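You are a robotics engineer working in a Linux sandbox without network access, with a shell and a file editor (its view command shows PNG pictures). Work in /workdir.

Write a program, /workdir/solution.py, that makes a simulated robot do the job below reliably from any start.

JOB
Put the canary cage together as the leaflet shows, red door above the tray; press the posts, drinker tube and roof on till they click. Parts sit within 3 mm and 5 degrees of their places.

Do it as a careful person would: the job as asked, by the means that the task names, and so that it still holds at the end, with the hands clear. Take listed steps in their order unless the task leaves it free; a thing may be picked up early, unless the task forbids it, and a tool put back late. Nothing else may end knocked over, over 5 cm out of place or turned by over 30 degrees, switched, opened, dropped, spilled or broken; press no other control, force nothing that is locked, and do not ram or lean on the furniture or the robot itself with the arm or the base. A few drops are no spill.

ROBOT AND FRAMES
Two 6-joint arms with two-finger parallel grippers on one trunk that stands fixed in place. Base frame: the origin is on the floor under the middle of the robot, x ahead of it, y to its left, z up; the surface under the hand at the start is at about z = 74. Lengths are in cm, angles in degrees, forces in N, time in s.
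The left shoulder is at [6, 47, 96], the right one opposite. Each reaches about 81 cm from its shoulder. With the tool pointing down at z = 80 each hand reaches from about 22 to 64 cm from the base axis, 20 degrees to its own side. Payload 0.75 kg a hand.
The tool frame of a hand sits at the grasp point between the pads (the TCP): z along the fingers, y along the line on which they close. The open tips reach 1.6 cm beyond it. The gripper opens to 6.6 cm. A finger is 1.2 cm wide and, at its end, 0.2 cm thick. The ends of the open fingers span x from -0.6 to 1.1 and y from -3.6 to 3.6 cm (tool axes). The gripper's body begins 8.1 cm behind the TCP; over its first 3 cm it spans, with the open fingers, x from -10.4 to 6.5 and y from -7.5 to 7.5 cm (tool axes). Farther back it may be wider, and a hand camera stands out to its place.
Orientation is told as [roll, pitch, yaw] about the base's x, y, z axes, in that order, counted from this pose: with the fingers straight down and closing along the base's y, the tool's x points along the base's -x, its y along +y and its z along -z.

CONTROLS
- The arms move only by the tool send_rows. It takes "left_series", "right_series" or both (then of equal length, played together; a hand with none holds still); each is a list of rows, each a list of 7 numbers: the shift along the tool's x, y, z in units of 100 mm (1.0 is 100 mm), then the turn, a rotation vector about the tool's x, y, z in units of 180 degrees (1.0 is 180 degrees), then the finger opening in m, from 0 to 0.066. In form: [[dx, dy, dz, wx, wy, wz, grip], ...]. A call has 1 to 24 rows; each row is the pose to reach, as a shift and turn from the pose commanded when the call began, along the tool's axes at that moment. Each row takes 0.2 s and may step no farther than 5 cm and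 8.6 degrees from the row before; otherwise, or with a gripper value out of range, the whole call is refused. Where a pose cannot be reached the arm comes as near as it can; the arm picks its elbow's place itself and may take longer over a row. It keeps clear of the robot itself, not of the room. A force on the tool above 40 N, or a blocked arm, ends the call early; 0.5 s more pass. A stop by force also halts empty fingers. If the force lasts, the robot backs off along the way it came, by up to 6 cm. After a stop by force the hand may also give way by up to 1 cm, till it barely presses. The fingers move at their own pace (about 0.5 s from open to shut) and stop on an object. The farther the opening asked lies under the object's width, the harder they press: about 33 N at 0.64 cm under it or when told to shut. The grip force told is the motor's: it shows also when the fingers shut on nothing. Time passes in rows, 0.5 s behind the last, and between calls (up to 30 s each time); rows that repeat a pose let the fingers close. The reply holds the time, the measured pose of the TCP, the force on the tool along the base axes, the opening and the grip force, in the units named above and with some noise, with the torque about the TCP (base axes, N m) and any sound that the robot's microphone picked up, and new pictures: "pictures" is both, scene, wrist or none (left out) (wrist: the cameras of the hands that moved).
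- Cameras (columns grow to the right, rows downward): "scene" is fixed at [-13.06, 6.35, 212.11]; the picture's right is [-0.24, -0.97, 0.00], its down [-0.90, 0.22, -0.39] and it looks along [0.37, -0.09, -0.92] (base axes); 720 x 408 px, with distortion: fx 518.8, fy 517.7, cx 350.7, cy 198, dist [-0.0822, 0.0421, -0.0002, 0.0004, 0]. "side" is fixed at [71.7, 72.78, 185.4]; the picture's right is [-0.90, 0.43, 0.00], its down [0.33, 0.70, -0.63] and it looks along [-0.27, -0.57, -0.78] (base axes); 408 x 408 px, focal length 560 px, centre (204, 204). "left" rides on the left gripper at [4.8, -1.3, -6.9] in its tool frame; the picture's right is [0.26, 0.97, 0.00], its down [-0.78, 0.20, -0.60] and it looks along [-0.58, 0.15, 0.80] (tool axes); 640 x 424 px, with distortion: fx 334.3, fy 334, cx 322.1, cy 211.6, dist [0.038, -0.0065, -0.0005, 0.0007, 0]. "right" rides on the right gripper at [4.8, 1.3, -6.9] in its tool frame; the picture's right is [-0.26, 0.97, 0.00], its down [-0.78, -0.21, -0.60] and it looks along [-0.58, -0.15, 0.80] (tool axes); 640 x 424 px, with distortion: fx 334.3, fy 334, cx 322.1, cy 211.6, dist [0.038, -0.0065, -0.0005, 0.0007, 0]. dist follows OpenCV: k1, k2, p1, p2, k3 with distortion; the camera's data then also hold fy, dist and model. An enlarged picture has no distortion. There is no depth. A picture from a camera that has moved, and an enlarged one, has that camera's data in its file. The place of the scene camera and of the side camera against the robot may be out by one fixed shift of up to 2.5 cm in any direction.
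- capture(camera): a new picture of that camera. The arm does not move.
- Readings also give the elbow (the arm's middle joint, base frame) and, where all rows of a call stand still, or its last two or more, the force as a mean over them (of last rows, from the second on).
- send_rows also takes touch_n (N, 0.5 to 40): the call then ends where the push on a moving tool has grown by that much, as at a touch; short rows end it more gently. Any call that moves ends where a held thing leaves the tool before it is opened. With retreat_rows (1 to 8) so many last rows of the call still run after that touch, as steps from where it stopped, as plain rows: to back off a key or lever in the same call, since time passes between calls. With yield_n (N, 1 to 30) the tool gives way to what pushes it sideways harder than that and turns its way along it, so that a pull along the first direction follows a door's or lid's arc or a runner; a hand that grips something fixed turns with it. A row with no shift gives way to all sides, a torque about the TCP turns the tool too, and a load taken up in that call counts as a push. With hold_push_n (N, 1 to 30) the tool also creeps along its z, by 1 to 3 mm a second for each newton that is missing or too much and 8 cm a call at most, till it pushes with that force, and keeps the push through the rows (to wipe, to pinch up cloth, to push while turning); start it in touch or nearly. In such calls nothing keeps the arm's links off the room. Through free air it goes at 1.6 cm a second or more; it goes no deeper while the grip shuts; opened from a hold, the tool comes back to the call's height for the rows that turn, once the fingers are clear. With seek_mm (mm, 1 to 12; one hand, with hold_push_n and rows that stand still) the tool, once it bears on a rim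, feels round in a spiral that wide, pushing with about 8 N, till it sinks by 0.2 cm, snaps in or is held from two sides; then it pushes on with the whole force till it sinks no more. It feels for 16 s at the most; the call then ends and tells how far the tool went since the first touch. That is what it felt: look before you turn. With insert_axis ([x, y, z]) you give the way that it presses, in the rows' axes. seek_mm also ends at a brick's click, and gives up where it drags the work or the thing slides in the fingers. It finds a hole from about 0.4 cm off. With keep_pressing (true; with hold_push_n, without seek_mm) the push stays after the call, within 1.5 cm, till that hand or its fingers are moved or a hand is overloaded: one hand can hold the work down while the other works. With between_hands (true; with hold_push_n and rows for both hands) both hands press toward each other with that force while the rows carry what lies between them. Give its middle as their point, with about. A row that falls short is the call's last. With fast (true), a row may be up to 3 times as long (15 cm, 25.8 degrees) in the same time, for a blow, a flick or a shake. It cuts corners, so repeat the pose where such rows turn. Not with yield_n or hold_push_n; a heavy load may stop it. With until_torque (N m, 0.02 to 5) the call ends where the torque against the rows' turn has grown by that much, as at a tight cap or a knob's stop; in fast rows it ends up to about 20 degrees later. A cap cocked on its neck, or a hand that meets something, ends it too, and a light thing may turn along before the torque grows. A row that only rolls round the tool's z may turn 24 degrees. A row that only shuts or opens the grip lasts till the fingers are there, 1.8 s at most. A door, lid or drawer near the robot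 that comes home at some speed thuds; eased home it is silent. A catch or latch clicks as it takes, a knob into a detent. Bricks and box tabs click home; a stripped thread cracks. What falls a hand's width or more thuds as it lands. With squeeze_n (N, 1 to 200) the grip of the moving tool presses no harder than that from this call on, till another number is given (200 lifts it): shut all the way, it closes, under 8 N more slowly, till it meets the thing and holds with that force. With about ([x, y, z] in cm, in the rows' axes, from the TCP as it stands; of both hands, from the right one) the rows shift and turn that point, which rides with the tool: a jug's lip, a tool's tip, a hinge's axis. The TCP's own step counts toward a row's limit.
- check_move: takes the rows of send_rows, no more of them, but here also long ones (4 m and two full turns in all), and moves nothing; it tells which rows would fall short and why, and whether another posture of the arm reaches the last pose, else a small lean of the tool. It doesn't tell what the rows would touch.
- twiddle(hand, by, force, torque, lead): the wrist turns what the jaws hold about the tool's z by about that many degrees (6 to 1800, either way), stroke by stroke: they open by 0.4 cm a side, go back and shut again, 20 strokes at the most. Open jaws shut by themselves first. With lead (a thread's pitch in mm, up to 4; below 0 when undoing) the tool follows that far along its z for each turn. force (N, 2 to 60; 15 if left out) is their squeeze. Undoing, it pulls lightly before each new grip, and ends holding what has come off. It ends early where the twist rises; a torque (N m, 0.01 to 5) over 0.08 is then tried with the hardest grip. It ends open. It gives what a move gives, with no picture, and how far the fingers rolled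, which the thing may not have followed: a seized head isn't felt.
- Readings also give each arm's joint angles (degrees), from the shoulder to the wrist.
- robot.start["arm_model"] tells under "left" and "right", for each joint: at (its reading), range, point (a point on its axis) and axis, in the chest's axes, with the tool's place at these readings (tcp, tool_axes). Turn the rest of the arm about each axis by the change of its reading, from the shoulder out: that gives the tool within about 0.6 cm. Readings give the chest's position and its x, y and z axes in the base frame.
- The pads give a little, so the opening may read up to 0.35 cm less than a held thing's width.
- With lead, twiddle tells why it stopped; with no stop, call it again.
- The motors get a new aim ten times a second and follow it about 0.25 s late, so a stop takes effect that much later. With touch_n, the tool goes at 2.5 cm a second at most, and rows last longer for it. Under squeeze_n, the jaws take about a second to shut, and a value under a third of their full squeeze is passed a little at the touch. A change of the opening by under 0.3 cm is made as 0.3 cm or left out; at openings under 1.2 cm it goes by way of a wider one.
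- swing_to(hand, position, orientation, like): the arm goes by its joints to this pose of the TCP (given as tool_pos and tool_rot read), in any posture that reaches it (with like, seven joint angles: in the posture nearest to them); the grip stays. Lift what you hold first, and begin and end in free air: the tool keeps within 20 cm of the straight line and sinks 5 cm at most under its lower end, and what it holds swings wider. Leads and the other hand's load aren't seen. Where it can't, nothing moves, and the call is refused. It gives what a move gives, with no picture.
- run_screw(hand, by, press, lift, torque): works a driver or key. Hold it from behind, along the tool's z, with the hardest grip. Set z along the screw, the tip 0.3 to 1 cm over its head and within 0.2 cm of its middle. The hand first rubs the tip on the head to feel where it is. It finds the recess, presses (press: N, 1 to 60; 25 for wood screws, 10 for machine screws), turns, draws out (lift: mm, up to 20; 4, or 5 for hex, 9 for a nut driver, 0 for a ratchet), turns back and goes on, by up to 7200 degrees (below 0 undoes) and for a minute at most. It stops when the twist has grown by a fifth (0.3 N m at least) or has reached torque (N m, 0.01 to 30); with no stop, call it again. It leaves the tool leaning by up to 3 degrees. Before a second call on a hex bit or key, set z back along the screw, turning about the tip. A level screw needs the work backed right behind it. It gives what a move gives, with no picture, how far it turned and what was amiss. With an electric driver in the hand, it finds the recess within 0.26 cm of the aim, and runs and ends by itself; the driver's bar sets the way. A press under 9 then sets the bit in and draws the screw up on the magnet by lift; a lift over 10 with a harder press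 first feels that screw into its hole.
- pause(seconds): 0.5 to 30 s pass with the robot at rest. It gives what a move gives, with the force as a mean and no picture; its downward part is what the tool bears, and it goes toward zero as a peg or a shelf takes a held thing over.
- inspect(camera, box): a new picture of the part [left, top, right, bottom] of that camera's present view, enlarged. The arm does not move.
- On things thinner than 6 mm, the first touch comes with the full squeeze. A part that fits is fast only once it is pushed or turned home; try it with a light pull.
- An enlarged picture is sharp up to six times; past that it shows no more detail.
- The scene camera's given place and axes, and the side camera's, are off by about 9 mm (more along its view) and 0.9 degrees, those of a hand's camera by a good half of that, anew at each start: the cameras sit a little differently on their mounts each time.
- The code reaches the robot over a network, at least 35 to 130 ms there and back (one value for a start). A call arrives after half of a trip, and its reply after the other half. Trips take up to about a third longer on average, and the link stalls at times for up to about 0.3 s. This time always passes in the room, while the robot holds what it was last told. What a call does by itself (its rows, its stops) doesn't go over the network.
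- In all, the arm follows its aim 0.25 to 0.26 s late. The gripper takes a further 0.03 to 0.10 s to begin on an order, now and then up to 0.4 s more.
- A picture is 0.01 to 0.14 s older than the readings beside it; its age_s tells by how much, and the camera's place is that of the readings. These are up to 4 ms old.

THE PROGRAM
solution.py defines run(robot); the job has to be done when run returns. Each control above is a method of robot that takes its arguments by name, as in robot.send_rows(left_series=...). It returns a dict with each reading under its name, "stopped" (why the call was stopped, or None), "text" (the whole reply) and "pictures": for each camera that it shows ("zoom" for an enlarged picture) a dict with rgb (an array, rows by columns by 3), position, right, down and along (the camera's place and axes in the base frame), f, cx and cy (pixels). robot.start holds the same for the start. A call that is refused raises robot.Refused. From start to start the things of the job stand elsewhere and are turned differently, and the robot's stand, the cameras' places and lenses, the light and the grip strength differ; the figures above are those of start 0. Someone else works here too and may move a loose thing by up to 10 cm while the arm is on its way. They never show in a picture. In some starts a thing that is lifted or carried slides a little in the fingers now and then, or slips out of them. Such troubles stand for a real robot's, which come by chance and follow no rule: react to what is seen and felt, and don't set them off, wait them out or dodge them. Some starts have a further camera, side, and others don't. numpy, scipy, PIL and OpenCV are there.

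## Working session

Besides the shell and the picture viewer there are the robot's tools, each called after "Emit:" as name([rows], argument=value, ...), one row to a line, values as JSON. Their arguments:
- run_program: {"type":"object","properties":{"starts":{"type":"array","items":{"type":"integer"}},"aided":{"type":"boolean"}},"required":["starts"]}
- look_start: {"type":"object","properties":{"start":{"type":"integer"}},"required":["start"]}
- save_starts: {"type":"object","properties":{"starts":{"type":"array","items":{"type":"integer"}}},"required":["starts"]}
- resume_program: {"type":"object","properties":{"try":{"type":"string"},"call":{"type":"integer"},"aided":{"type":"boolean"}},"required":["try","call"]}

Start 0 reads:
t: 0.0
left_tool_pos: [28.2, 6.42, 105.25]
left_tool_rot: [1.1, 0.6, -0.2]
left_ft_force: [0.3, -0.5, -0.3]
left_wrist_torque: [0.03, -0.02, 0.0]
left_gripper_width: 6.59
left_grasp_force: 0.0
left_joint angles: [61.3, 22.4, 0.0, 60.4, 0.1, 98.5, 61.0]
left_elbow: [14.09, 32.1, 121.51]
right_tool_pos: [36.33, -20.72, 104.87]
right_tool_rot: [-0.8, 0.8, 0.1]
right_ft_force: [-0.1, 0.0, 0.6]
right_wrist_torque: [-0.01, 0.0, -0.01]
right_gripper_width: 6.59
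right_grasp_force: 0.0
right_joint angles: [40.9, 9.0, 0.0, 80.8, 0.0, 91.4, 40.8]
right_elbow: [13.99, -40.11, 124.68]
chest position: [0.0, -0.0, 95.99]
chest axes: [[1.0, -0.0002, 0.0], [0.0002, 1.0, 0.0], [0.0, 0.0, 1.0]]
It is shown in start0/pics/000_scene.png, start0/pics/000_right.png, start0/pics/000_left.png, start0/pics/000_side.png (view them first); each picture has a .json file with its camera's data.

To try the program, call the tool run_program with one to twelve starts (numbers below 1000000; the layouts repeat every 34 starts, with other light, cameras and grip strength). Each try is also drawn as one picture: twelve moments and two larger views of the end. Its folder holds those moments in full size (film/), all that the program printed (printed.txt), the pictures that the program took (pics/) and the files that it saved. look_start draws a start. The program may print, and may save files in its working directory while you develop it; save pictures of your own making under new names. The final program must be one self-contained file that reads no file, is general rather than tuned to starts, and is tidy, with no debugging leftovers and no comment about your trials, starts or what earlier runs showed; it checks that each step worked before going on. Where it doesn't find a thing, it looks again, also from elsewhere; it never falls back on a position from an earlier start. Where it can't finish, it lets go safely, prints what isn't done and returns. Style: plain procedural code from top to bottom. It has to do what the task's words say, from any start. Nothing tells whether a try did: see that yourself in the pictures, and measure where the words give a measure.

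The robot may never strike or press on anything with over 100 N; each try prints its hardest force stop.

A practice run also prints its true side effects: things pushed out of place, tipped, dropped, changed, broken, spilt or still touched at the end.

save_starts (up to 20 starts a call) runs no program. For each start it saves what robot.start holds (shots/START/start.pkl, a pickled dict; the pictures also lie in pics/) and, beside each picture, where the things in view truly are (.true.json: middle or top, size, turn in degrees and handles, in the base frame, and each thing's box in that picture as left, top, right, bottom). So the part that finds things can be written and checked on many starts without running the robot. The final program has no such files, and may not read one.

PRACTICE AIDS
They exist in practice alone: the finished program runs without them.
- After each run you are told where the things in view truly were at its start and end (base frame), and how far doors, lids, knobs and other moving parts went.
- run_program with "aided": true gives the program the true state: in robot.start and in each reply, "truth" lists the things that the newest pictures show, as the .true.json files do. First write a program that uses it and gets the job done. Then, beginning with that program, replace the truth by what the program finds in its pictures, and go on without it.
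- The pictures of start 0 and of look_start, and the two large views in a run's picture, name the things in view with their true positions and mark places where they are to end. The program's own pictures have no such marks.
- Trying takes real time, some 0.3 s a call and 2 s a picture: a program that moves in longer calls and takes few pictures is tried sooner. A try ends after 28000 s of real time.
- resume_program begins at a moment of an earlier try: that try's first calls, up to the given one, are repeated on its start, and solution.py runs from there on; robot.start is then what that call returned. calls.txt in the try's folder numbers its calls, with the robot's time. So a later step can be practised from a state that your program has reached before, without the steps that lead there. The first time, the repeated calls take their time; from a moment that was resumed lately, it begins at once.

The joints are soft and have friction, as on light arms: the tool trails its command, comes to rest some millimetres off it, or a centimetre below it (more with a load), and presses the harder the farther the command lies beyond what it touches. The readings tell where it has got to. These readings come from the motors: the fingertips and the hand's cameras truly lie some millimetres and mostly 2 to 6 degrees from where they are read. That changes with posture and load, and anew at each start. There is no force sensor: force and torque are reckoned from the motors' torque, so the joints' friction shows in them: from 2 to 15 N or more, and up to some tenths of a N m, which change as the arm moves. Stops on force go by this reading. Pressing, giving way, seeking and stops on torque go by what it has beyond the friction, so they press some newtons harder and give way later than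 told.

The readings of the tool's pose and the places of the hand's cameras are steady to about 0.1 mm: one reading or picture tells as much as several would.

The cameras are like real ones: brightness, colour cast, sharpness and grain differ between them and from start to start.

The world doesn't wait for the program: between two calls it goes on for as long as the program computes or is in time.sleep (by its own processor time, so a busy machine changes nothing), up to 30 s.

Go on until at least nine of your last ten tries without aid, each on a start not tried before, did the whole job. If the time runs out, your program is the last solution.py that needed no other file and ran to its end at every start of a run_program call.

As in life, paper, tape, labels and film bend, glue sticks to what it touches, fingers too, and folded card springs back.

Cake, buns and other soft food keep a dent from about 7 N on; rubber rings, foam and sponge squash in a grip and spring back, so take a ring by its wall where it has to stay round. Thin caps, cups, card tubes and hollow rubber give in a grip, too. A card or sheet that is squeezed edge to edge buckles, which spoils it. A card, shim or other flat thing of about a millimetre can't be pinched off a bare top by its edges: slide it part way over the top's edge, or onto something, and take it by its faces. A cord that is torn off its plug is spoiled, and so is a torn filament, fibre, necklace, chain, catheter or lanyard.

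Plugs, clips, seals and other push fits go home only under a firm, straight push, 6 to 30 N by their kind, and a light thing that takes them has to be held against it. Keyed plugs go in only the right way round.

```bash
cd /workdir; ls -laR . | head -60; cat start0/pics/*.json; nproc; free -g; python3 -c "import cv2, scipy, numpy, sys; print(cv2.__version__, scipy.__version__, numpy.__version__, sys.version)"; pip list 2>/dev/null
```

```text
.:
total 16
drwxr-xr-x  4 agent agent 4096 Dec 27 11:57 .
drwxr-xr-x 22 root  root  4096 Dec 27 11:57 ..
drwxr-xr-x  2 agent agent 4096 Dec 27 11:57 pics
drwxr-xr-x  3 agent agent 4096 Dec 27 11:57 start0

./pics:
total 8
drwxr-xr-x 2 agent agent 4096 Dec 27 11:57 .
drwxr-xr-x 4 agent agent 4096 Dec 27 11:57 ..

./start0:
total 12
drwxr-xr-x 3 agent agent 4096 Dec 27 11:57 .
drwxr-xr-x 4 agent agent 4096 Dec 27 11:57 ..
drwxr-xr-x 2 agent agent 4096 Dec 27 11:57 pics

./start0/pics:
total 1540
drwxr-xr-x 2 agent agent   4096 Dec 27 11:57 .
drwxr-xr-x 3 agent agent   4096 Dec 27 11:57 ..
-rw-r--r-- 1 agent agent    273 Jan  1  1970 000_left.json
-rw-r--r-- 1 agent agent 408916 Jan  1  1970 000_left.png
-rw-r--r-- 1 agent agent    277 Jan  1  1970 000_right.json
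-rw-r--r-- 1 agent agent 323670 Jan  1  1970 000_right.png
-rw-r--r-- 1 agent agent    273 Jan  1  1970 000_scene.json
-rw-r--r-- 1 agent agent 501358 Jan  1  1970 000_scene.png
-rw-r--r-- 1 agent agent    193 Jan  1  1970 000_side.json
-rw-r--r-- 1 agent agent 310422 Jan  1  1970 000_side.png
{"position": [23.55, 4.92, 112.28], "right": [-0.2516, 0.9676, 0.0204], "down": [0.7832, 0.1912, 0.5916], "along": [0.5686, 0.1649, -0.8059], "f": 334.3, "cx": 322.1, "cy": 211.6, "fy": 334.0, "dist": [0.038, -0.0065, -0.0005, 0.0007, 0], "model": "radial", "age_s": 0.028}{"position": [31.63, -19.41, 111.87], "right": [0.2539, 0.9671, -0.0177], "down": [0.7848, -0.1953, 0.5883], "along": [0.5655, -0.1633, -0.8085], "f": 334.3, "cx": 322.1, "cy": 211.6, "fy": 334.0, "dist": [0.038, -0.0065, -0.0005, 0.0007, 0], "model": "radial", "age_s": 0.046}{"position": [-13.06, 6.35, 212.11], "right": [-0.243, -0.97, 0.0], "down": [-0.8952, 0.2242, -0.3852], "along": [0.3737, -0.0936, -0.9228], "f": 518.8, "cx": 350.7, "cy": 198.0, "fy": 517.7, "dist": [-0.0822, 0.0421, -0.0002, 0.0004, 0], "model": "radial", "age_s": 0.018}{"position": [71.7, 72.78, 185.4], "right": [-0.9045, 0.4264, 0.0], "down": [0.3313, 0.7028, -0.6295], "along": [-0.2684, -0.5694, -0.777], "f": 560.5, "cx": 204.0, "cy": 204.0, "age_s": 0.051}2
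               total        used        free      shared  buff/cache   available
Mem:               3           0           3           0           0           3
Swap:              0           0           0
4.12.0 1.16.1 2.3.5 3.13.15 (main, Aug  5 2026, 12:25:43) [GCC 15.3.0]
```

View /workdir/start0/pics/000_scene.png

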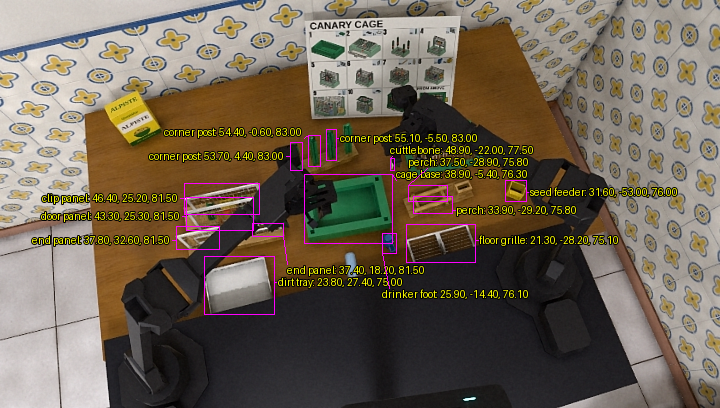

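View /workdir/start0/pics/000_right.png

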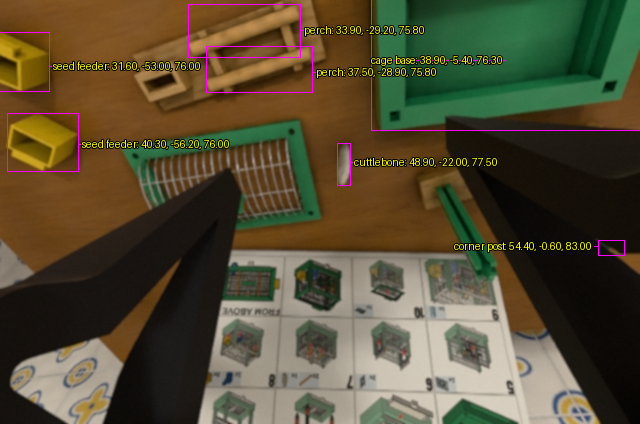

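View /workdir/start0/pics/000_left.png

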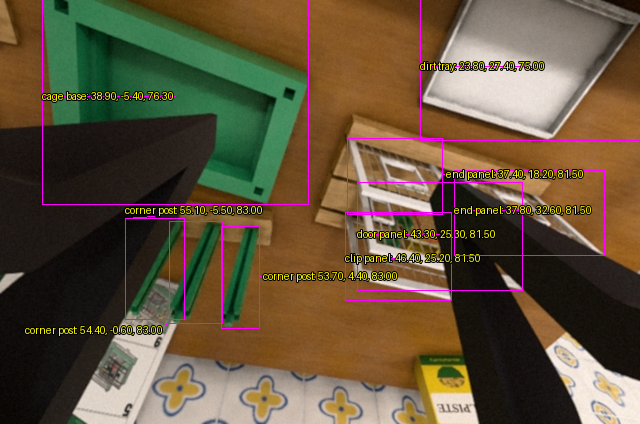

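View /workdir/start0/pics/000_side.png

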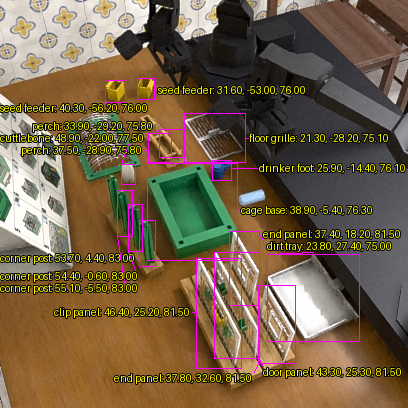

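Emit:
save_starts(starts=[0,1,2,3,4,5,6,7,8,9,10,11,12,13,14,15,16])

```text
shots/0: start.pkl, pics/000_scene.true.json, pics/000_right.true.json, pics/000_left.true.json, pics/000_side.true.json
shots/1: start.pkl, pics/000_scene.true.json, pics/000_right.true.json, pics/000_left.true.json, pics/000_side.true.json
shots/2: start.pkl, pics/000_scene.true.json, pics/000_right.true.json, pics/000_left.true.json, pics/000_side.true.json
shots/3: start.pkl, pics/000_scene.true.json, pics/000_right.true.json, pics/000_left.true.json, pics/000_side.true.json
shots/4: start.pkl, pics/000_scene.true.json, pics/000_right.true.json, pics/000_left.true.json, pics/000_side.true.json
shots/5: start.pkl, pics/000_scene.true.json, pics/000_right.true.json, pics/000_left.true.json, pics/000_side.true.json
shots/6: start.pkl, pics/000_scene.true.json, pics/000_right.true.json, pics/000_left.true.json, pics/000_side.true.json
shots/7: start.pkl, pics/000_scene.true.json, pics/000_right.true.json, pics/000_left.true.json, pics/000_side.true.json
shots/8: start.pkl, pics/000_scene.true.json, pics/000_right.true.json, pics/000_left.true.json, pics/000_side.true.json
shots/9: start.pkl, pics/000_scene.true.json, pics/000_right.true.json, pics/000_left.true.json, pics/000_side.true.json
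shots/10: start.pkl, pics/000_scene.true.json, pics/000_right.true.json, pics/000_left.true.json, pics/000_side.true.json
shots/11: start.pkl, pics/000_scene.true.json, pics/000_right.true.json, pics/000_left.true.json, pics/000_side.true.json
shots/12: start.pkl, pics/000_scene.true.json, pics/000_right.true.json, pics/000_left.true.json, pics/000_side.true.json
shots/13: start.pkl, pics/000_scene.true.json, pics/000_right.true.json, pics/000_left.true.json, pics/000_side.true.json
shots/14: start.pkl, pics/000_scene.true.json, pics/000_right.true.json, pics/000_left.true.json, pics/000_side.true.json
shots/15: start.pkl, pics/000_scene.true.json, pics/000_right.true.json, pics/000_left.true.json, pics/000_side.true.json
shots/16: start.pkl, pics/000_scene.true.json, pics/000_right.true.json, pics/000_left.true.json, pics/000_side.true.json
```

```bash
cd /workdir; ls -R shots/0; for c in scene right left side; do echo $c; cat shots/0/pics/000_$c.true.json; echo; done; python3 -c "
import pickle
s=pickle.load(open('shots/0/start.pkl','rb'))
for k,v in s.items():
    if k=='pictures':
        for c,p in v.items(): print(c,{a:(b if a!='rgb' else b.shape) for a,b in p.items()})
    else: print(k,v)
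"
```

```text
shots/0:
pics
start.pkl

shots/0/pics:
000_left.json
000_left.png
000_left.true.json
000_right.json
000_right.png
000_right.true.json
000_scene.json
000_scene.png
000_scene.true.json
000_side.json
000_side.png
000_side.true.json
scene
{"time_s": 0.0, "things": [{"name": "cage base", "centre": [38.9, -5.4, 76.3], "size": [22.8, 14.8, 4.6], "yaw": 86.0, "tilt": 0, "foot_top_z": [74.0, 78.6], "box": [304, 174, 392, 243]}, {"name": "dirt tray", "centre": [23.8, 27.4, 75.0], "size": [18.0, 14.8, 2.0], "yaw": -90.0, "tilt": 0, "foot_top_z": [74.0, 76.0], "box": [204, 256, 274, 314]}, {"name": "floor grille", "centre": [21.3, -28.2, 75.1], "size": [17.8, 10.2, 2.2], "yaw": -90.0, "tilt": 0, "foot_top_z": [74.0, 76.2], "box": [406, 224, 475, 262]}, {"name": "door panel", "centre": [43.3, 25.3, 81.5], "size": [19.0, 1.6, 13.9], "yaw": -91.0, "tilt": 2, "foot_top_z": [74.6, 88.5], "box": [186, 197, 253, 230]}, {"name": "clip panel", "centre": [46.4, 25.2, 81.5], "size": [19.0, 1.9, 13.9], "yaw": 89.0, "tilt": 3, "foot_top_z": [74.5, 88.5], "box": [184, 183, 259, 214]}, {"name": "end panel", "centre": [37.8, 32.6, 81.5], "size": [11.0, 0.4, 13.9], "yaw": -91.0, "tilt": 2, "foot_top_z": [74.6, 88.5], "box": [176, 226, 219, 249]}, {"name": "end panel", "centre": [37.4, 18.2, 81.5], "size": [11.0, 0.4, 13.9], "yaw": -91.0, "tilt": 2, "foot_top_z": [74.6, 88.5], "box": [252, 223, 283, 236]}, {"name": "perch", "centre": [33.9, -29.2, 75.8], "size": [1.2, 11.3, 1.2], "yaw": 5.0, "tilt": 0, "foot_top_z": [75.2, 76.4], "box": [413, 196, 452, 213]}, {"name": "perch", "centre": [37.5, -28.9, 75.8], "size": [1.2, 11.3, 1.2], "yaw": 5.0, "tilt": 0, "foot_top_z": [75.2, 76.4], "box": [408, 185, 447, 201]}, {"name": "cuttlebone", "centre": [48.9, -22.0, 77.5], "size": [3.2, 1.0, 7.0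], "yaw": -25.0, "tilt": 0, "foot_top_z": [74.0, 81.0], "box": [390, 158, 394, 170]}, {"name": "seed feeder", "centre": [40.3, -56.2, 76.0], "size": [4.4, 4.0, 4.0], "yaw": -137.0, "tilt": 0, "foot_top_z": [74.0, 78.0]}, {"name": "seed feeder", "centre": [31.6, -53.0, 76.0], "size": [4.4, 4.0, 4.0], "yaw": 52.0, "tilt": 0, "foot_top_z": [74.0, 78.0], "box": [505, 180, 526, 201]}, {"name": "drinker foot", "centre": [25.9, -14.4, 76.1], "size": [3.0, 5.3, 4.2], "yaw": 95.0, "tilt": 0, "foot_top_z": [74.0, 78.2], "box": [382, 233, 396, 253]}, {"name": "corner post", "centre": [53.7, 4.4, 83.0], "size": [1.8, 1.8, 16.9], "yaw": -82.0, "tilt": 0, "foot_top_z": [74.6, 91.5], "box": [290, 142, 302, 170]}, {"name": "corner post", "centre": [54.4, -0.6, 83.0], "size": [1.8, 1.8, 16.9], "yaw": -82.0, "tilt": 0, "foot_top_z": [74.6, 91.5], "box": [308, 135, 320, 166]}, {"name": "corner post", "centre": [55.1, -5.5, 83.0], "size": [1.8, 1.8, 16.9], "yaw": -82.0, "tilt": 0, "foot_top_z": [74.6, 91.5], "box": [326, 129, 336, 160]}]}
right
{"time_s": 0.0, "things": [{"name": "cage base", "centre": [38.9, -5.4, 76.3], "size": [22.8, 14.8, 4.6], "yaw": 86.0, "tilt": 0, "foot_top_z": [74.0, 78.6], "box": [371, -9, 656, 130]}, {"name": "dirt tray", "centre": [23.8, 27.4, 75.0], "size": [18.0, 14.8, 2.0], "yaw": -90.0, "tilt": 0, "foot_top_z": [74.0, 76.0]}, {"name": "floor grille", "centre": [21.3, -28.2, 75.1], "size": [17.8, 10.2, 2.2], "yaw": -90.0, "tilt": 0, "foot_top_z": [74.0, 76.2]}, {"name": "door panel", "centre": [43.3, 25.3, 81.5], "size": [19.0, 1.6, 13.9], "yaw": -91.0, "tilt": 2, "foot_top_z": [74.6, 88.5]}, {"name": "clip panel", "centre": [46.4, 25.2, 81.5], "size": [19.0, 1.9, 13.9], "yaw": 89.0, "tilt": 3, "foot_top_z": [74.5, 88.5]}, {"name": "end panel", "centre": [37.8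, 32.6, 81.5], "size": [11.0, 0.4, 13.9], "yaw": -91.0, "tilt": 2, "foot_top_z": [74.6, 88.5]}, {"name": "end panel", "centre": [37.4, 18.2, 81.5], "size": [11.0, 0.4, 13.9], "yaw": -91.0, "tilt": 2, "foot_top_z": [74.6, 88.5]}, {"name": "perch", "centre": [33.9, -29.2, 75.8], "size": [1.2, 11.3, 1.2], "yaw": 5.0, "tilt": 0, "foot_top_z": [75.2, 76.4], "box": [188, 4, 300, 57]}, {"name": "perch", "centre": [37.5, -28.9, 75.8], "size": [1.2, 11.3, 1.2], "yaw": 5.0, "tilt": 0, "foot_top_z": [75.2, 76.4], "box": [206, 46, 312, 92]}, {"name": "cuttlebone", "centre": [48.9, -22.0, 77.5], "size": [3.2, 1.0, 7.0], "yaw": -25.0, "tilt": 0, "foot_top_z": [74.0, 81.0], "box": [337, 143, 350, 185]}, {"name": "seed feeder", "centre": [40.3, -56.2, 76.0], "size": [4.4, 4.0, 4.0], "yaw": -137.0, "tilt": 0, "foot_top_z": [74.0, 78.0], "box": [7, 113, 78, 171]}, {"name": "seed feeder", "centre": [31.6, -53.0, 76.0], "size": [4.4, 4.0, 4.0], "yaw": 52.0, "tilt": 0, "foot_top_z": [74.0, 78.0], "box": [-9, 32, 49, 91]}, {"name": "drinker foot", "centre": [25.9, -14.4, 76.1], "size": [3.0, 5.3, 4.2], "yaw": 95.0, "tilt": 0, "foot_top_z": [74.0, 78.2]}, {"name": "corner post", "centre": [53.7, 4.4, 83.0], "size": [1.8, 1.8, 16.9], "yaw": -82.0, "tilt": 0, "foot_top_z": [74.6, 91.5]}, {"name": "corner post", "centre": [54.4, -0.6, 83.0], "size": [1.8, 1.8, 16.9], "yaw": -82.0, "tilt": 0, "foot_top_z": [74.6, 91.5], "box": [598, 240, 624, 255]}, {"name": "corner post", "centre": [55.1, -5.5, 83.0], "size": [1.8, 1.8, 16.9], "yaw": -82.0, "tilt": 0, "foot_top_z": [74.6, 91.5]}]}
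left
{"time_s": 0.0, "things": [{"name": "cage base", "centre": [38.9, -5.4, 76.3], "size": [22.8, 14.8, 4.6], "yaw": 86.0, "tilt": 0, "foot_top_z": [74.0, 78.6], "box": [42, -7, 308, 204]}, {"name": "dirt tray", "centre": [23.8, 27.4, 75.0], "size": [18.0, 14.8, 2.0], "yaw": -90.0, "tilt": 0, "foot_top_z": [74.0, 76.0], "box": [420, -9, 653, 140]}, {"name": "floor grille", "centre": [21.3, -28.2, 75.1], "size": [17.8, 10.2, 2.2], "yaw": -90.0, "tilt": 0, "foot_top_z": [74.0, 76.2]}, {"name": "door panel", "centre": [43.3, 25.3, 81.5], "size": [19.0, 1.6, 13.9], "yaw": -91.0, "tilt": 2, "foot_top_z": [74.6, 88.5], "box": [357, 182, 522, 290]}, {"name": "clip panel", "centre": [46.4, 25.2, 81.5], "size": [19.0, 1.9, 13.9], "yaw": 89.0, "tilt": 3, "foot_top_z": [74.5, 88.5], "box": [345, 212, 451, 300]}, {"name": "end panel", "centre": [37.8, 32.6, 81.5], "size": [11.0, 0.4, 13.9], "yaw": -91.0, "tilt": 2, "foot_top_z": [74.6, 88.5], "box": [454, 170, 604, 255]}, {"name": "end panel", "centre": [37.4, 18.2, 81.5], "size": [11.0, 0.4, 13.9], "yaw": -91.0, "tilt": 2, "foot_top_z": [74.6, 88.5], "box": [347, 138, 442, 214]}, {"name": "perch", "centre": [33.9, -29.2, 75.8], "size": [1.2, 11.3, 1.2], "yaw": 5.0, "tilt": 0, "foot_top_z": [75.2, 76.4]}, {"name": "perch", "centre": [37.5, -28.9, 75.8], "size": [1.2, 11.3, 1.2], "yaw": 5.0, "tilt": 0, "foot_top_z": [75.2, 76.4]}, {"name": "cuttlebone", "centre": [48.9, -22.0, 77.5], "size": [3.2, 1.0, 7.0], "yaw": -25.0, "tilt": 0, "foot_top_z": [74.0, 81.0]}, {"name": "seed feeder", "centre": [40.3, -56.2, 76.0], "size": [4.4, 4.0, 4.0], "yaw": -137.0, "tilt": 0, "foot_top_z": [74.0, 78.0]}, {"name": "seed feeder", "centre": [31.6, -53.0, 76.0], "size": [4.4, 4.0, 4.0], "yaw": 52.0, "tilt": 0, "foot_top_z": [74.0, 78.0]}, {"name":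 "drinker foot", "centre": [25.9, -14.4, 76.1], "size": [3.0, 5.3, 4.2], "yaw": 95.0, "tilt": 0, "foot_top_z": [74.0, 78.2]}, {"name": "corner post", "centre": [53.7, 4.4, 83.0], "size": [1.8, 1.8, 16.9], "yaw": -82.0, "tilt": 0, "foot_top_z": [74.6, 91.5], "box": [221, 226, 259, 328]}, {"name": "corner post", "centre": [54.4, -0.6, 83.0], "size": [1.8, 1.8, 16.9], "yaw": -82.0, "tilt": 0, "foot_top_z": [74.6, 91.5], "box": [169, 221, 222, 323]}, {"name": "corner post", "centre": [55.1, -5.5, 83.0], "size": [1.8, 1.8, 16.9], "yaw": -82.0, "tilt": 0, "foot_top_z": [74.6, 91.5], "box": [125, 218, 184, 319]}]}
side
{"time_s": 0.0, "things": [{"name": "cage base", "centre": [38.9, -5.4, 76.3], "size": [22.8, 14.8, 4.6], "yaw": 86.0, "tilt": 0, "foot_top_z": [74.0, 78.6], "box": [147, 163, 237, 260]}, {"name": "dirt tray", "centre": [23.8, 27.4, 75.0], "size": [18.0, 14.8, 2.0], "yaw": -90.0, "tilt": 0, "foot_top_z": [74.0, 76.0], "box": [267, 254, 359, 341]}, {"name": "floor grille", "centre": [21.3, -28.2, 75.1], "size": [17.8, 10.2, 2.2], "yaw": -90.0, "tilt": 0, "foot_top_z": [74.0, 76.2], "box": [184, 113, 245, 162]}, {"name": "door panel", "centre": [43.3, 25.3, 81.5], "size": [19.0, 1.6, 13.9], "yaw": -91.0, "tilt": 2, "foot_top_z": [74.6, 88.5], "box": [214, 252, 259, 358]}, {"name": "clip panel", "centre": [46.4, 25.2, 81.5], "size": [19.0, 1.9, 13.9], "yaw": 89.0, "tilt": 3, "foot_top_z": [74.5, 88.5], "box": [196, 258, 241, 368]}, {"name": "end panel", "centre": [37.8, 32.6, 81.5], "size": [11.0, 0.4, 13.9], "yaw": -91.0, "tilt": 2, "foot_top_z": [74.6, 88.5], "box": [258, 285, 295, 363]}, {"name": "end panel", "centre": [37.4, 18.2, 81.5], "size": [11.0, 0.4, 13.9], "yaw": -91.0, "tilt": 2, "foot_top_z": [74.6, 88.5], "box": [229, 231, 259, 305]}, {"name": "perch",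 "centre": [33.9, -29.2, 75.8], "size": [1.2, 11.3, 1.2], "yaw": 5.0, "tilt": 0, "foot_top_z": [75.2, 76.4], "box": [159, 129, 183, 157]}, {"name": "perch", "centre": [37.5, -28.9, 75.8], "size": [1.2, 11.3, 1.2], "yaw": 5.0, "tilt": 0, "foot_top_z": [75.2, 76.4], "box": [148, 133, 171, 162]}, {"name": "cuttlebone", "centre": [48.9, -22.0, 77.5], "size": [3.2, 1.0, 7.0], "yaw": -25.0, "tilt": 0, "foot_top_z": [74.0, 81.0], "box": [121, 164, 135, 184]}, {"name": "seed feeder", "centre": [40.3, -56.2, 76.0], "size": [4.4, 4.0, 4.0], "yaw": -137.0, "tilt": 0, "foot_top_z": [74.0, 78.0], "box": [105, 80, 125, 102]}, {"name": "seed feeder", "centre": [31.6, -53.0, 76.0], "size": [4.4, 4.0, 4.0], "yaw": 52.0, "tilt": 0, "foot_top_z": [74.0, 78.0], "box": [137, 78, 154, 99]}, {"name": "drinker foot", "centre": [25.9, -14.4, 76.1], "size": [3.0, 5.3, 4.2], "yaw": 95.0, "tilt": 0, "foot_top_z": [74.0, 78.2], "box": [212, 160, 231, 180]}, {"name": "corner post", "centre": [53.7, 4.4, 83.0], "size": [1.8, 1.8, 16.9], "yaw": -82.0, "tilt": 0, "foot_top_z": [74.6, 91.5], "box": [139, 220, 155, 266]}, {"name": "corner post", "centre": [54.4, -0.6, 83.0], "size": [1.8, 1.8, 16.9], "yaw": -82.0, "tilt": 0, "foot_top_z": [74.6, 91.5], "box": [128, 204, 142, 251]}, {"name": "corner post", "centre": [55.1, -5.5, 83.0], "size": [1.8, 1.8, 16.9], "yaw": -82.0, "tilt": 0, "foot_top_z": [74.6, 91.5], "box": [117, 190, 132, 236]}]}
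stopped None
text t: 0.0
left_tool_pos: [28.2, 6.42, 105.25]
left_tool_rot: [1.1, 0.6, -0.2]
left_ft_force: [0.3, -0.5, -0.3]
left_wrist_torque: [0.03, -0.02, 0.0]
left_gripper_width: 6.59
left_grasp_force: 0.0
left_joint angles: [61.3, 22.4, 0.0, 60.4, 0.1, 98.5, 61.0]
left_elbow: [14.09, 32.1, 121.51]
right_tool_pos: [36.33, -20.72, 104.87]
right_tool_rot: [-0.8, 0.8, 0.1]
right_ft_force: [-0.1, 0.0, 0.6]
right_wrist_torque: [-0.01, 0.0, -0.01]
right_gripper_width: 6.59
right_grasp_force: 0.0
right_joint angles: [40.9, 9.0, 0.0, 80.8, 0.0, 91.4, 40.8]
right_elbow: [13.99, -40.11, 124.68]
chest position: [0.0, -0.0, 95.99]
chest axes: [[1.0, -0.0002, 0.0], [0.0002, 1.0, 0.0], [0.0, 0.0, 1.0]]
t 0.0
left_tool_pos [28.2, 6.42, 105.25]
left_tool_rot [1.1, 0.6, -0.2]
left_ft_force [0.3, -0.5, -0.3]
left_wrist_torque [0.03, -0.02, 0.0]
left_gripper_width 6.59
left_grasp_force 0.0
left_joint angles [61.3, 22.4, 0.0, 60.4, 0.1, 98.5, 61.0]
left_elbow [14.09, 32.1, 121.51]
right_tool_pos [36.33, -20.72, 104.87]
right_tool_rot [-0.8, 0.8, 0.1]
right_ft_force [-0.1, 0.0, 0.6]
right_wrist_torque [-0.01, 0.0, -0.01]
right_gripper_width 6.59
right_grasp_force 0.0
right_joint angles [40.9, 9.0, 0.0, 80.8, 0.0, 91.4, 40.8]
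right_elbow [13.99, -40.11, 124.68]
chest position [0.0, -0.0, 95.99]
chest axes [[1.0, -0.0002, 0.0], [0.0002, 1.0, 0.0], [0.0, 0.0, 1.0]]
scene {'position': array([-13.06,   6.35, 212.11]), 'right': array([-0.243, -0.97 ,  0.   ]), 'down': array([-0.8952,  0.2242, -0.3852]), 'along': array([ 0.3737, -0.0936, -0.9228]), 'f': 518.8, 'cx': 350.7, 'cy': 198.0, 'fy': 517.7, 'dist': array([-0.0822,  0.0421, -0.0002,  0.0004,  0.    ]), 'model': 'radial', 'age_s': 0.018, 'rgb': (408, 720, 3)}
right {'position': array([ 31.63, -19.41, 111.87]), 'right': array([ 0.2539,  0.9671, -0.0177]), 'down': array([ 0.7848, -0.1953,  0.5883]), 'along': array([ 0.5655, -0.1633, -0.8085]), 'f': 334.3, 'cx': 322.1, 'cy': 211.6, 'fy': 334.0, 'dist': array([ 0.038 , -0.0065, -0.0005,  0.0007,  0.    ]), 'model': 'radial', 'age_s': 0.046, 'rgb': (424, 640, 3)}
left {'position': array([ 23.55,   4.92, 112.28]), 'right': array([-0.2516,  0.9676,  0.0204]), 'down': array([0.7832, 0.1912, 0.5916]), 'along': array([ 0.5686,  0.1649, -0.8059]), 'f': 334.3, 'cx': 322.1, 'cy': 211.6, 'fy': 334.0, 'dist': array([ 0.038 , -0.0065, -0.0005,  0.0007,  0.    ]), 'model': 'radial', 'age_s': 0.028, 'rgb': (424, 640, 3)}
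side {'position': array([ 71.7 ,  72.78, 185.4 ]), 'right': array([-0.9045,  0.4264,  0.    ]), 'down': array([ 0.3313,  0.7028, -0.6295]), 'along': array([-0.2684, -0.5694, -0.777 ]), 'f': 560.5, 'cx': 204.0, 'cy': 204.0, 'age_s': 0.051, 'rgb': (408, 408, 3)}
arm_model {'left': {'at': [61.28, 22.42, 0.0, 60.37, 0.07, 98.51, 61.0], 'range': [[-175.0, 175.0], [-104.0, 70.0], [0.0, 0.0], [2.0, 178.0], [-175.0, 175.0], [-105.0, 126.0], [-175.0, 175.0]], 'point': [[6.0, 47.0, -4.81], [6.0, 47.0, 0.0], [6.0, 47.0, 0.0], [14.14, 32.14, 25.46], [23.68, 14.74, 27.97], [28.45, 6.04, 29.23], [28.32, 6.24, 18.76]], 'axis': [[0.0, 0.0, -1.0], [0.877, 0.4806, 0.0], [0.0, 0.0, 0.0], [0.877, 0.4806, 0.0], [-0.4768, 0.87, -0.1255], [0.877, 0.4804, -0.0013], [0.012, -0.0193, 0.9997]], 'slides': [False, False, False, False, False, False, False], 'tcp': [28.21, 6.43, 9.26], 'tool_axes': [[-0.9999, 0.0041, 0.0113], [0.0044, 0.9998, 0.0193], [-0.0112, 0.0193, -0.9998]]}, 'right': {'at': [40.94, 8.98, 0.0, 80.8, -0.02, 91.41, 40.77], 'range': [[-175.0, 175.0], [-104.0, 70.0], [0.0, 0.0], [2.0, 178.0], [-175.0, 175.0], [-105.0, 126.0], [-175.0, 175.0]], 'point': [[6.0, -47.0, -4.8], [6.0, -47.0, 0.0], [6.0, -47.0, 0.0], [13.98, -40.08, 28.7], [29.09, -26.97, 28.78], [36.64, -20.42, 28.82], [36.48, -20.57, 18.35]], 'axis': [[0.0, 0.0, 1.0], [-0.6552, 0.7554, 0.0], [0.0, 0.0, 0.0], [-0.6552, 0.7554, 0.0], [0.7554, 0.6552, 0.0039], [-0.6552, 0.7554, -0.0004], [-0.0154, -0.0139, -0.9998]], 'slides': [False, False, False, False, False, False, False], 'tcp': [36.34, -20.7, 8.85], 'tool_axes': [[-0.9999, -0.002, 0.0146], [-0.0022, 0.9999, -0.0138], [-0.0146, -0.0139, -0.9998]]}}
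```

Emit:
save_starts(starts=[17,18,19,20,21,22,23,24,25,26,27,28,29,30,31,32,33])

```text
shots/17: start.pkl, pics/000_scene.true.json, pics/000_right.true.json, pics/000_left.true.json, pics/000_side.true.json
shots/18: start.pkl, pics/000_scene.true.json, pics/000_right.true.json, pics/000_left.true.json, pics/000_side.true.json
shots/19: start.pkl, pics/000_scene.true.json, pics/000_right.true.json, pics/000_left.true.json, pics/000_side.true.json
shots/20: start.pkl, pics/000_scene.true.json, pics/000_right.true.json, pics/000_left.true.json, pics/000_side.true.json
shots/21: start.pkl, pics/000_scene.true.json, pics/000_right.true.json, pics/000_left.true.json, pics/000_side.true.json
shots/22: start.pkl, pics/000_scene.true.json, pics/000_right.true.json, pics/000_left.true.json, pics/000_side.true.json
shots/23: start.pkl, pics/000_scene.true.json, pics/000_right.true.json, pics/000_left.true.json, pics/000_side.true.json
shots/24: start.pkl, pics/000_scene.true.json, pics/000_right.true.json, pics/000_left.true.json, pics/000_side.true.json
shots/25: start.pkl, pics/000_scene.true.json, pics/000_right.true.json, pics/000_left.true.json, pics/000_side.true.json
shots/26: start.pkl, pics/000_scene.true.json, pics/000_right.true.json, pics/000_left.true.json, pics/000_side.true.json
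shots/27: start.pkl, pics/000_scene.true.json, pics/000_right.true.json, pics/000_left.true.json, pics/000_side.true.json
shots/28: start.pkl, pics/000_scene.true.json, pics/000_right.true.json, pics/000_left.true.json, pics/000_side.true.json
shots/29: start.pkl, pics/000_scene.true.json, pics/000_right.true.json, pics/000_left.true.json, pics/000_side.true.json
shots/30: start.pkl, pics/000_scene.true.json, pics/000_right.true.json, pics/000_left.true.json, pics/000_side.true.json
shots/31: start.pkl, pics/000_scene.true.json, pics/000_right.true.json, pics/000_left.true.json, pics/000_side.true.json
shots/32: start.pkl, pics/000_scene.true.json, pics/000_right.true.json, pics/000_left.true.json, pics/000_side.true.json
shots/33: start.pkl, pics/000_scene.true.json, pics/000_right.true.json, pics/000_left.true.json, pics/000_side.true.json
```

```bash
cd /workdir; mkdir -p dev; cat > dev/m.py <<'E'
import pickle, numpy as np, cv2, json, sys
ims=[]
for i in range(34):
    s=pickle.load(open(f'shots/{i}/start.pkl','rb'))
    im=s['pictures']['scene']['rgb'][:,:,::-1].copy()
    cv2.putText(im,str(i)+(' side' if 'side' in s['pictures'] else ''),(5,25),0,0.9,(0,0,255),2)
    ims.append(im)
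    print(i, list(s['pictures']), im.shape, s['pictures']['scene']['position'], s['pictures']['scene']['f'], s['pictures']['left']['rgb'].shape, s['pictures']['left']['f'], s['chest position'], s['left_tool_pos'], s['right_tool_pos'], s['arm_model']['left']['point'][1])
H=max(i.shape[0] for i in ims);W=max(i.shape[1] for i in ims)
ims=[cv2.copyMakeBorder(i,0,H-i.shape[0],0,W-i.shape[1],0) for i in ims]
ims+= [np.zeros_like(ims[0])]*2
for k in range(6):
    g=np.vstack([np.hstack(ims[k*6+r*2:k*6+r*2+2]) for r in range(3)])
    cv2.imwrite(f'dev/scenes{k}.png',g)
E
python3 dev/m.py
```

```text
0 ['scene', 'right', 'left', 'side'] (408, 720, 3) [-13.06   6.35 212.11] 518.8 (424, 640, 3) 334.3 [0.0, -0.0, 95.99] [28.2, 6.42, 105.25] [36.33, -20.72, 104.87] [6.0, 47.0, 0.0]
1 ['scene', 'right', 'left', 'side'] (408, 720, 3) [ 21.75 -27.08 183.93] 391.4 (424, 640, 3) 334.3 [-0.01, -0.0, 95.99] [35.15, 2.55, 99.9] [34.64, -23.39, 104.31] [6.0, 47.0, 0.0]
2 ['scene', 'right', 'left', 'side'] (408, 720, 3) [ 14.54 -19.37 184.54] 370.7 (424, 640, 3) 334.3 [0.0, -0.0, 96.0] [28.08, 7.19, 107.84] [31.6, -15.81, 109.15] [6.0, 47.0, 0.0]
3 ['scene', 'right', 'left', 'side'] (408, 720, 3) [-13.59   2.04 211.49] 518.8 (424, 640, 3) 334.3 [-0.02, -0.0, 96.01] [27.93, 7.46, 104.94] [30.11, -18.7, 108.23] [6.0, 47.0, 0.0]
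4 ['scene', 'right', 'left', 'side'] (408, 720, 3) [ 25.52 -13.07 185.77] 386.0 (424, 640, 3) 334.3 [-0.01, 0.01, 95.99] [31.94, 15.38, 103.93] [32.04, -14.89, 104.85] [6.0, 47.0, 0.0]
5 ['scene', 'right', 'left', 'side'] (408, 720, 3) [ 14.87 -16.3  186.62] 467.4 (424, 640, 3) 334.3 [0.02, -0.01, 96.0] [36.71, 19.96, 100.83] [33.63, -10.5, 100.13] [6.0, 47.0, 0.0]
6 ['scene', 'right', 'left', 'side'] (408, 720, 3) [  1.91 -11.11 195.62] 496.3 (424, 640, 3) 334.3 [-0.0, 0.0, 96.0] [34.59, 69.04, 96.24] [37.54, -18.18, 99.16] [6.0, 47.0, 0.0]
7 ['scene', 'right', 'left', 'side'] (408, 720, 3) [ 14.    16.96 182.37] 381.8 (424, 640, 3) 334.3 [-0.01, 0.0, 96.01] [37.69, 18.06, 100.88] [26.54, -11.45, 107.33] [6.0, 47.0, 0.0]
8 ['scene', 'right', 'left', 'side'] (408, 720, 3) [ 10.74   9.55 180.57] 413.0 (424, 640, 3) 334.3 [-0.02, 0.01, 95.99] [34.21, 8.44, 100.25] [31.77, -27.23, 109.22] [6.0, 47.0, 0.0]
9 ['scene', 'right', 'left', 'side'] (408, 720, 3) [ 24.53 -13.49 184.3 ] 434.5 (424, 640, 3) 334.3 [0.01, 0.01, 96.03] [32.48, 13.97, 104.51] [37.82, -17.51, 96.35] [6.0, 47.0, 0.0]
10 ['scene', 'right', 'left', 'side'] (408, 720, 3) [ 23.72 -37.19 179.08] 374.8 (424, 640, 3) 334.3 [0.0, 0.01, 96.01] [33.97, 9.75, 99.2] [35.93, -21.27, 101.46] [6.0, 47.0, 0.0]
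11 ['scene', 'right', 'left', 'side'] (408, 720, 3) [ 24.3  -27.13 177.55] 314.9 (424, 640, 3) 334.3 [0.0, -0.01, 96.02] [37.11, 19.15, 99.0] [33.08, -12.15, 99.9] [6.0, 47.0, 0.0]
12 ['scene', 'right', 'left', 'side'] (408, 720, 3) [ 11.63  16.35 218.71] 461.5 (424, 640, 3) 334.3 [-0.01, 0.0, 96.01] [34.26, 8.48, 100.66] [41.56, -30.51, 103.33] [6.0, 47.0, 0.0]
13 ['scene', 'right', 'left', 'side'] (408, 720, 3) [ 41.19  -6.96 186.37] 344.0 (424, 640, 3) 334.3 [-0.02, -0.0, 95.98] [26.82, 11.01, 107.48] [32.11, -14.85, 102.92] [6.0, 47.0, 0.0]
14 ['scene', 'right', 'left', 'side'] (408, 720, 3) [  6.04  17.08 182.94] 440.9 (424, 640, 3) 334.3 [0.02, -0.0, 95.99] [34.57, 23.54, 106.07] [34.69, -6.06, 98.34] [6.0, 47.0, 0.0]
15 ['scene', 'right', 'left', 'side'] (408, 720, 3) [ -3.9    3.81 214.46] 503.6 (424, 640, 3) 334.3 [0.0, -0.0, 95.99] [34.89, 4.71, 96.25] [38.21, -28.65, 100.02] [6.0, 47.0, 0.0]
16 ['scene', 'right', 'left', 'side'] (408, 720, 3) [ 24.75 -30.15 183.33] 399.0 (424, 640, 3) 334.3 [0.0, 0.0, 95.99] [34.89, 4.58, 96.17] [34.24, -23.91, 102.31] [6.0, 47.0, 0.0]
17 ['scene', 'right', 'left', 'side'] (408, 720, 3) [ 19.99 -17.24 181.59] 427.0 (424, 640, 3) 334.3 [-0.01, 0.0, 96.0] [27.94, 7.66, 106.7] [32.31, -14.35, 102.27] [6.0, 47.0, 0.0]
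18 ['scene', 'right', 'left', 'side'] (408, 720, 3) [  2.87 -28.49 219.81] 518.8 (424, 640, 3) 334.3 [0.01, -0.0, 95.99] [28.31, 5.91, 105.83] [33.63, -30.32, 105.01] [6.0, 47.0, 0.0]
19 ['scene', 'right', 'left', 'side'] (408, 720, 3) [ 21.81 -19.33 181.58] 375.3 (424, 640, 3) 334.3 [0.02, -0.0, 96.0] [39.5, 13.35, 96.28] [36.94, -19.36, 101.31] [6.0, 47.0, 0.0]
20 ['scene', 'right', 'left', 'side'] (408, 720, 3) [ 22.13   2.2  185.09] 476.3 (424, 640, 3) 334.3 [-0.01, 0.02, 96.01] [26.33, 12.16, 106.66] [33.1, -12.14, 104.0] [6.0, 47.0, 0.0]
21 ['scene', 'right', 'left', 'side'] (408, 720, 3) [ 25.06 -25.85 183.08] 365.9 (424, 640, 3) 334.3 [0.0, -0.01, 95.99] [27.02, 10.45, 107.74] [33.63, -10.77, 104.42] [6.0, 47.0, 0.0]
22 ['scene', 'right', 'left', 'side'] (408, 720, 3) [ 71.9    2.82 182.67] 495.5 (424, 640, 3) 334.3 [-0.01, -0.01, 96.0] [34.3, 23.96, 107.06] [33.97, -9.49, 101.4] [6.0, 47.0, 0.0]
23 ['scene', 'right', 'left', 'side'] (408, 720, 3) [  9.52  -2.64 182.4 ] 518.8 (424, 640, 3) 334.3 [-0.01, -0.01, 96.0] [35.16, 0.52, 96.05] [33.38, -25.21, 108.97] [6.0, 47.0, 0.0]
24 ['scene', 'right', 'left', 'side'] (408, 720, 3) [ 17.55   5.42 185.31] 379.8 (424, 640, 3) 334.3 [0.01, -0.02, 95.99] [32.96, 12.62, 101.28] [32.67, -13.36, 101.06] [6.0, 47.0, 0.0]
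25 ['scene', 'right', 'left', 'side'] (408, 720, 3) [ -3.39 -45.92 214.09] 518.8 (424, 640, 3) 334.3 [0.0, -0.0, 96.0] [35.17, 2.08, 96.12] [36.83, -34.28, 108.29] [6.0, 47.0, 0.0]
26 ['scene', 'right', 'left', 'side'] (408, 720, 3) [ 18.89  -6.31 183.8 ] 448.2 (424, 640, 3) 334.3 [-0.01, -0.0, 96.0] [36.19, 20.95, 103.95] [34.19, -8.33, 96.28] [6.0, 47.0, 0.0]
27 ['scene', 'right', 'left', 'side'] (408, 720, 3) [ 15.53  -5.63 183.51] 389.8 (424, 640, 3) 334.3 [-0.0, -0.01, 96.0] [34.81, 5.58, 96.26] [38.63, -31.24, 102.91] [6.0, 47.0, 0.0]
28 ['scene', 'right', 'left', 'side'] (408, 720, 3) [ 14.55 -33.93 179.93] 333.4 (424, 640, 3) 334.3 [0.0, -0.0, 96.01] [38.67, 26.52, 98.6] [26.98, -10.32, 107.23] [6.0, 47.0, 0.0]
29 ['scene', 'right', 'left', 'side'] (408, 720, 3) [ 17.05  28.12 177.84] 395.4 (424, 640, 3) 334.3 [-0.01, -0.01, 96.02] [31.29, 16.62, 105.41] [32.52, -13.65, 103.88] [6.0, 47.0, 0.0]
30 ['scene', 'right', 'left', 'side'] (408, 720, 3) [ 21.46 -33.9  180.03] 338.8 (424, 640, 3) 334.3 [-0.01, 0.0, 95.99] [26.45, 11.81, 108.19] [31.76, -15.61, 104.71] [6.0, 47.0, 0.0]
31 ['scene', 'right', 'left', 'side'] (408, 720, 3) [ 14.59 -18.18 178.9 ] 518.8 (424, 640, 3) 334.3 [-0.02, 0.02, 96.01] [34.35, 8.03, 101.37] [30.84, -17.34, 105.35] [6.0, 47.0, 0.0]
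32 ['scene', 'right', 'left', 'side'] (408, 720, 3) [ 50.47 -21.52 184.37] 296.4 (424, 640, 3) 334.3 [0.0, -0.0, 96.0] [38.37, 25.29, 105.13] [38.45, -15.97, 96.35] [6.0, 47.0, 0.0]
33 ['scene', 'right', 'left', 'side'] (408, 720, 3) [ 27.66  -9.15 186.75] 518.8 (424, 640, 3) 334.3 [0.0, -0.01, 96.0] [38.84, 15.16, 96.26] [26.91, -10.66, 105.92] [6.0, 47.0, 0.0]
```

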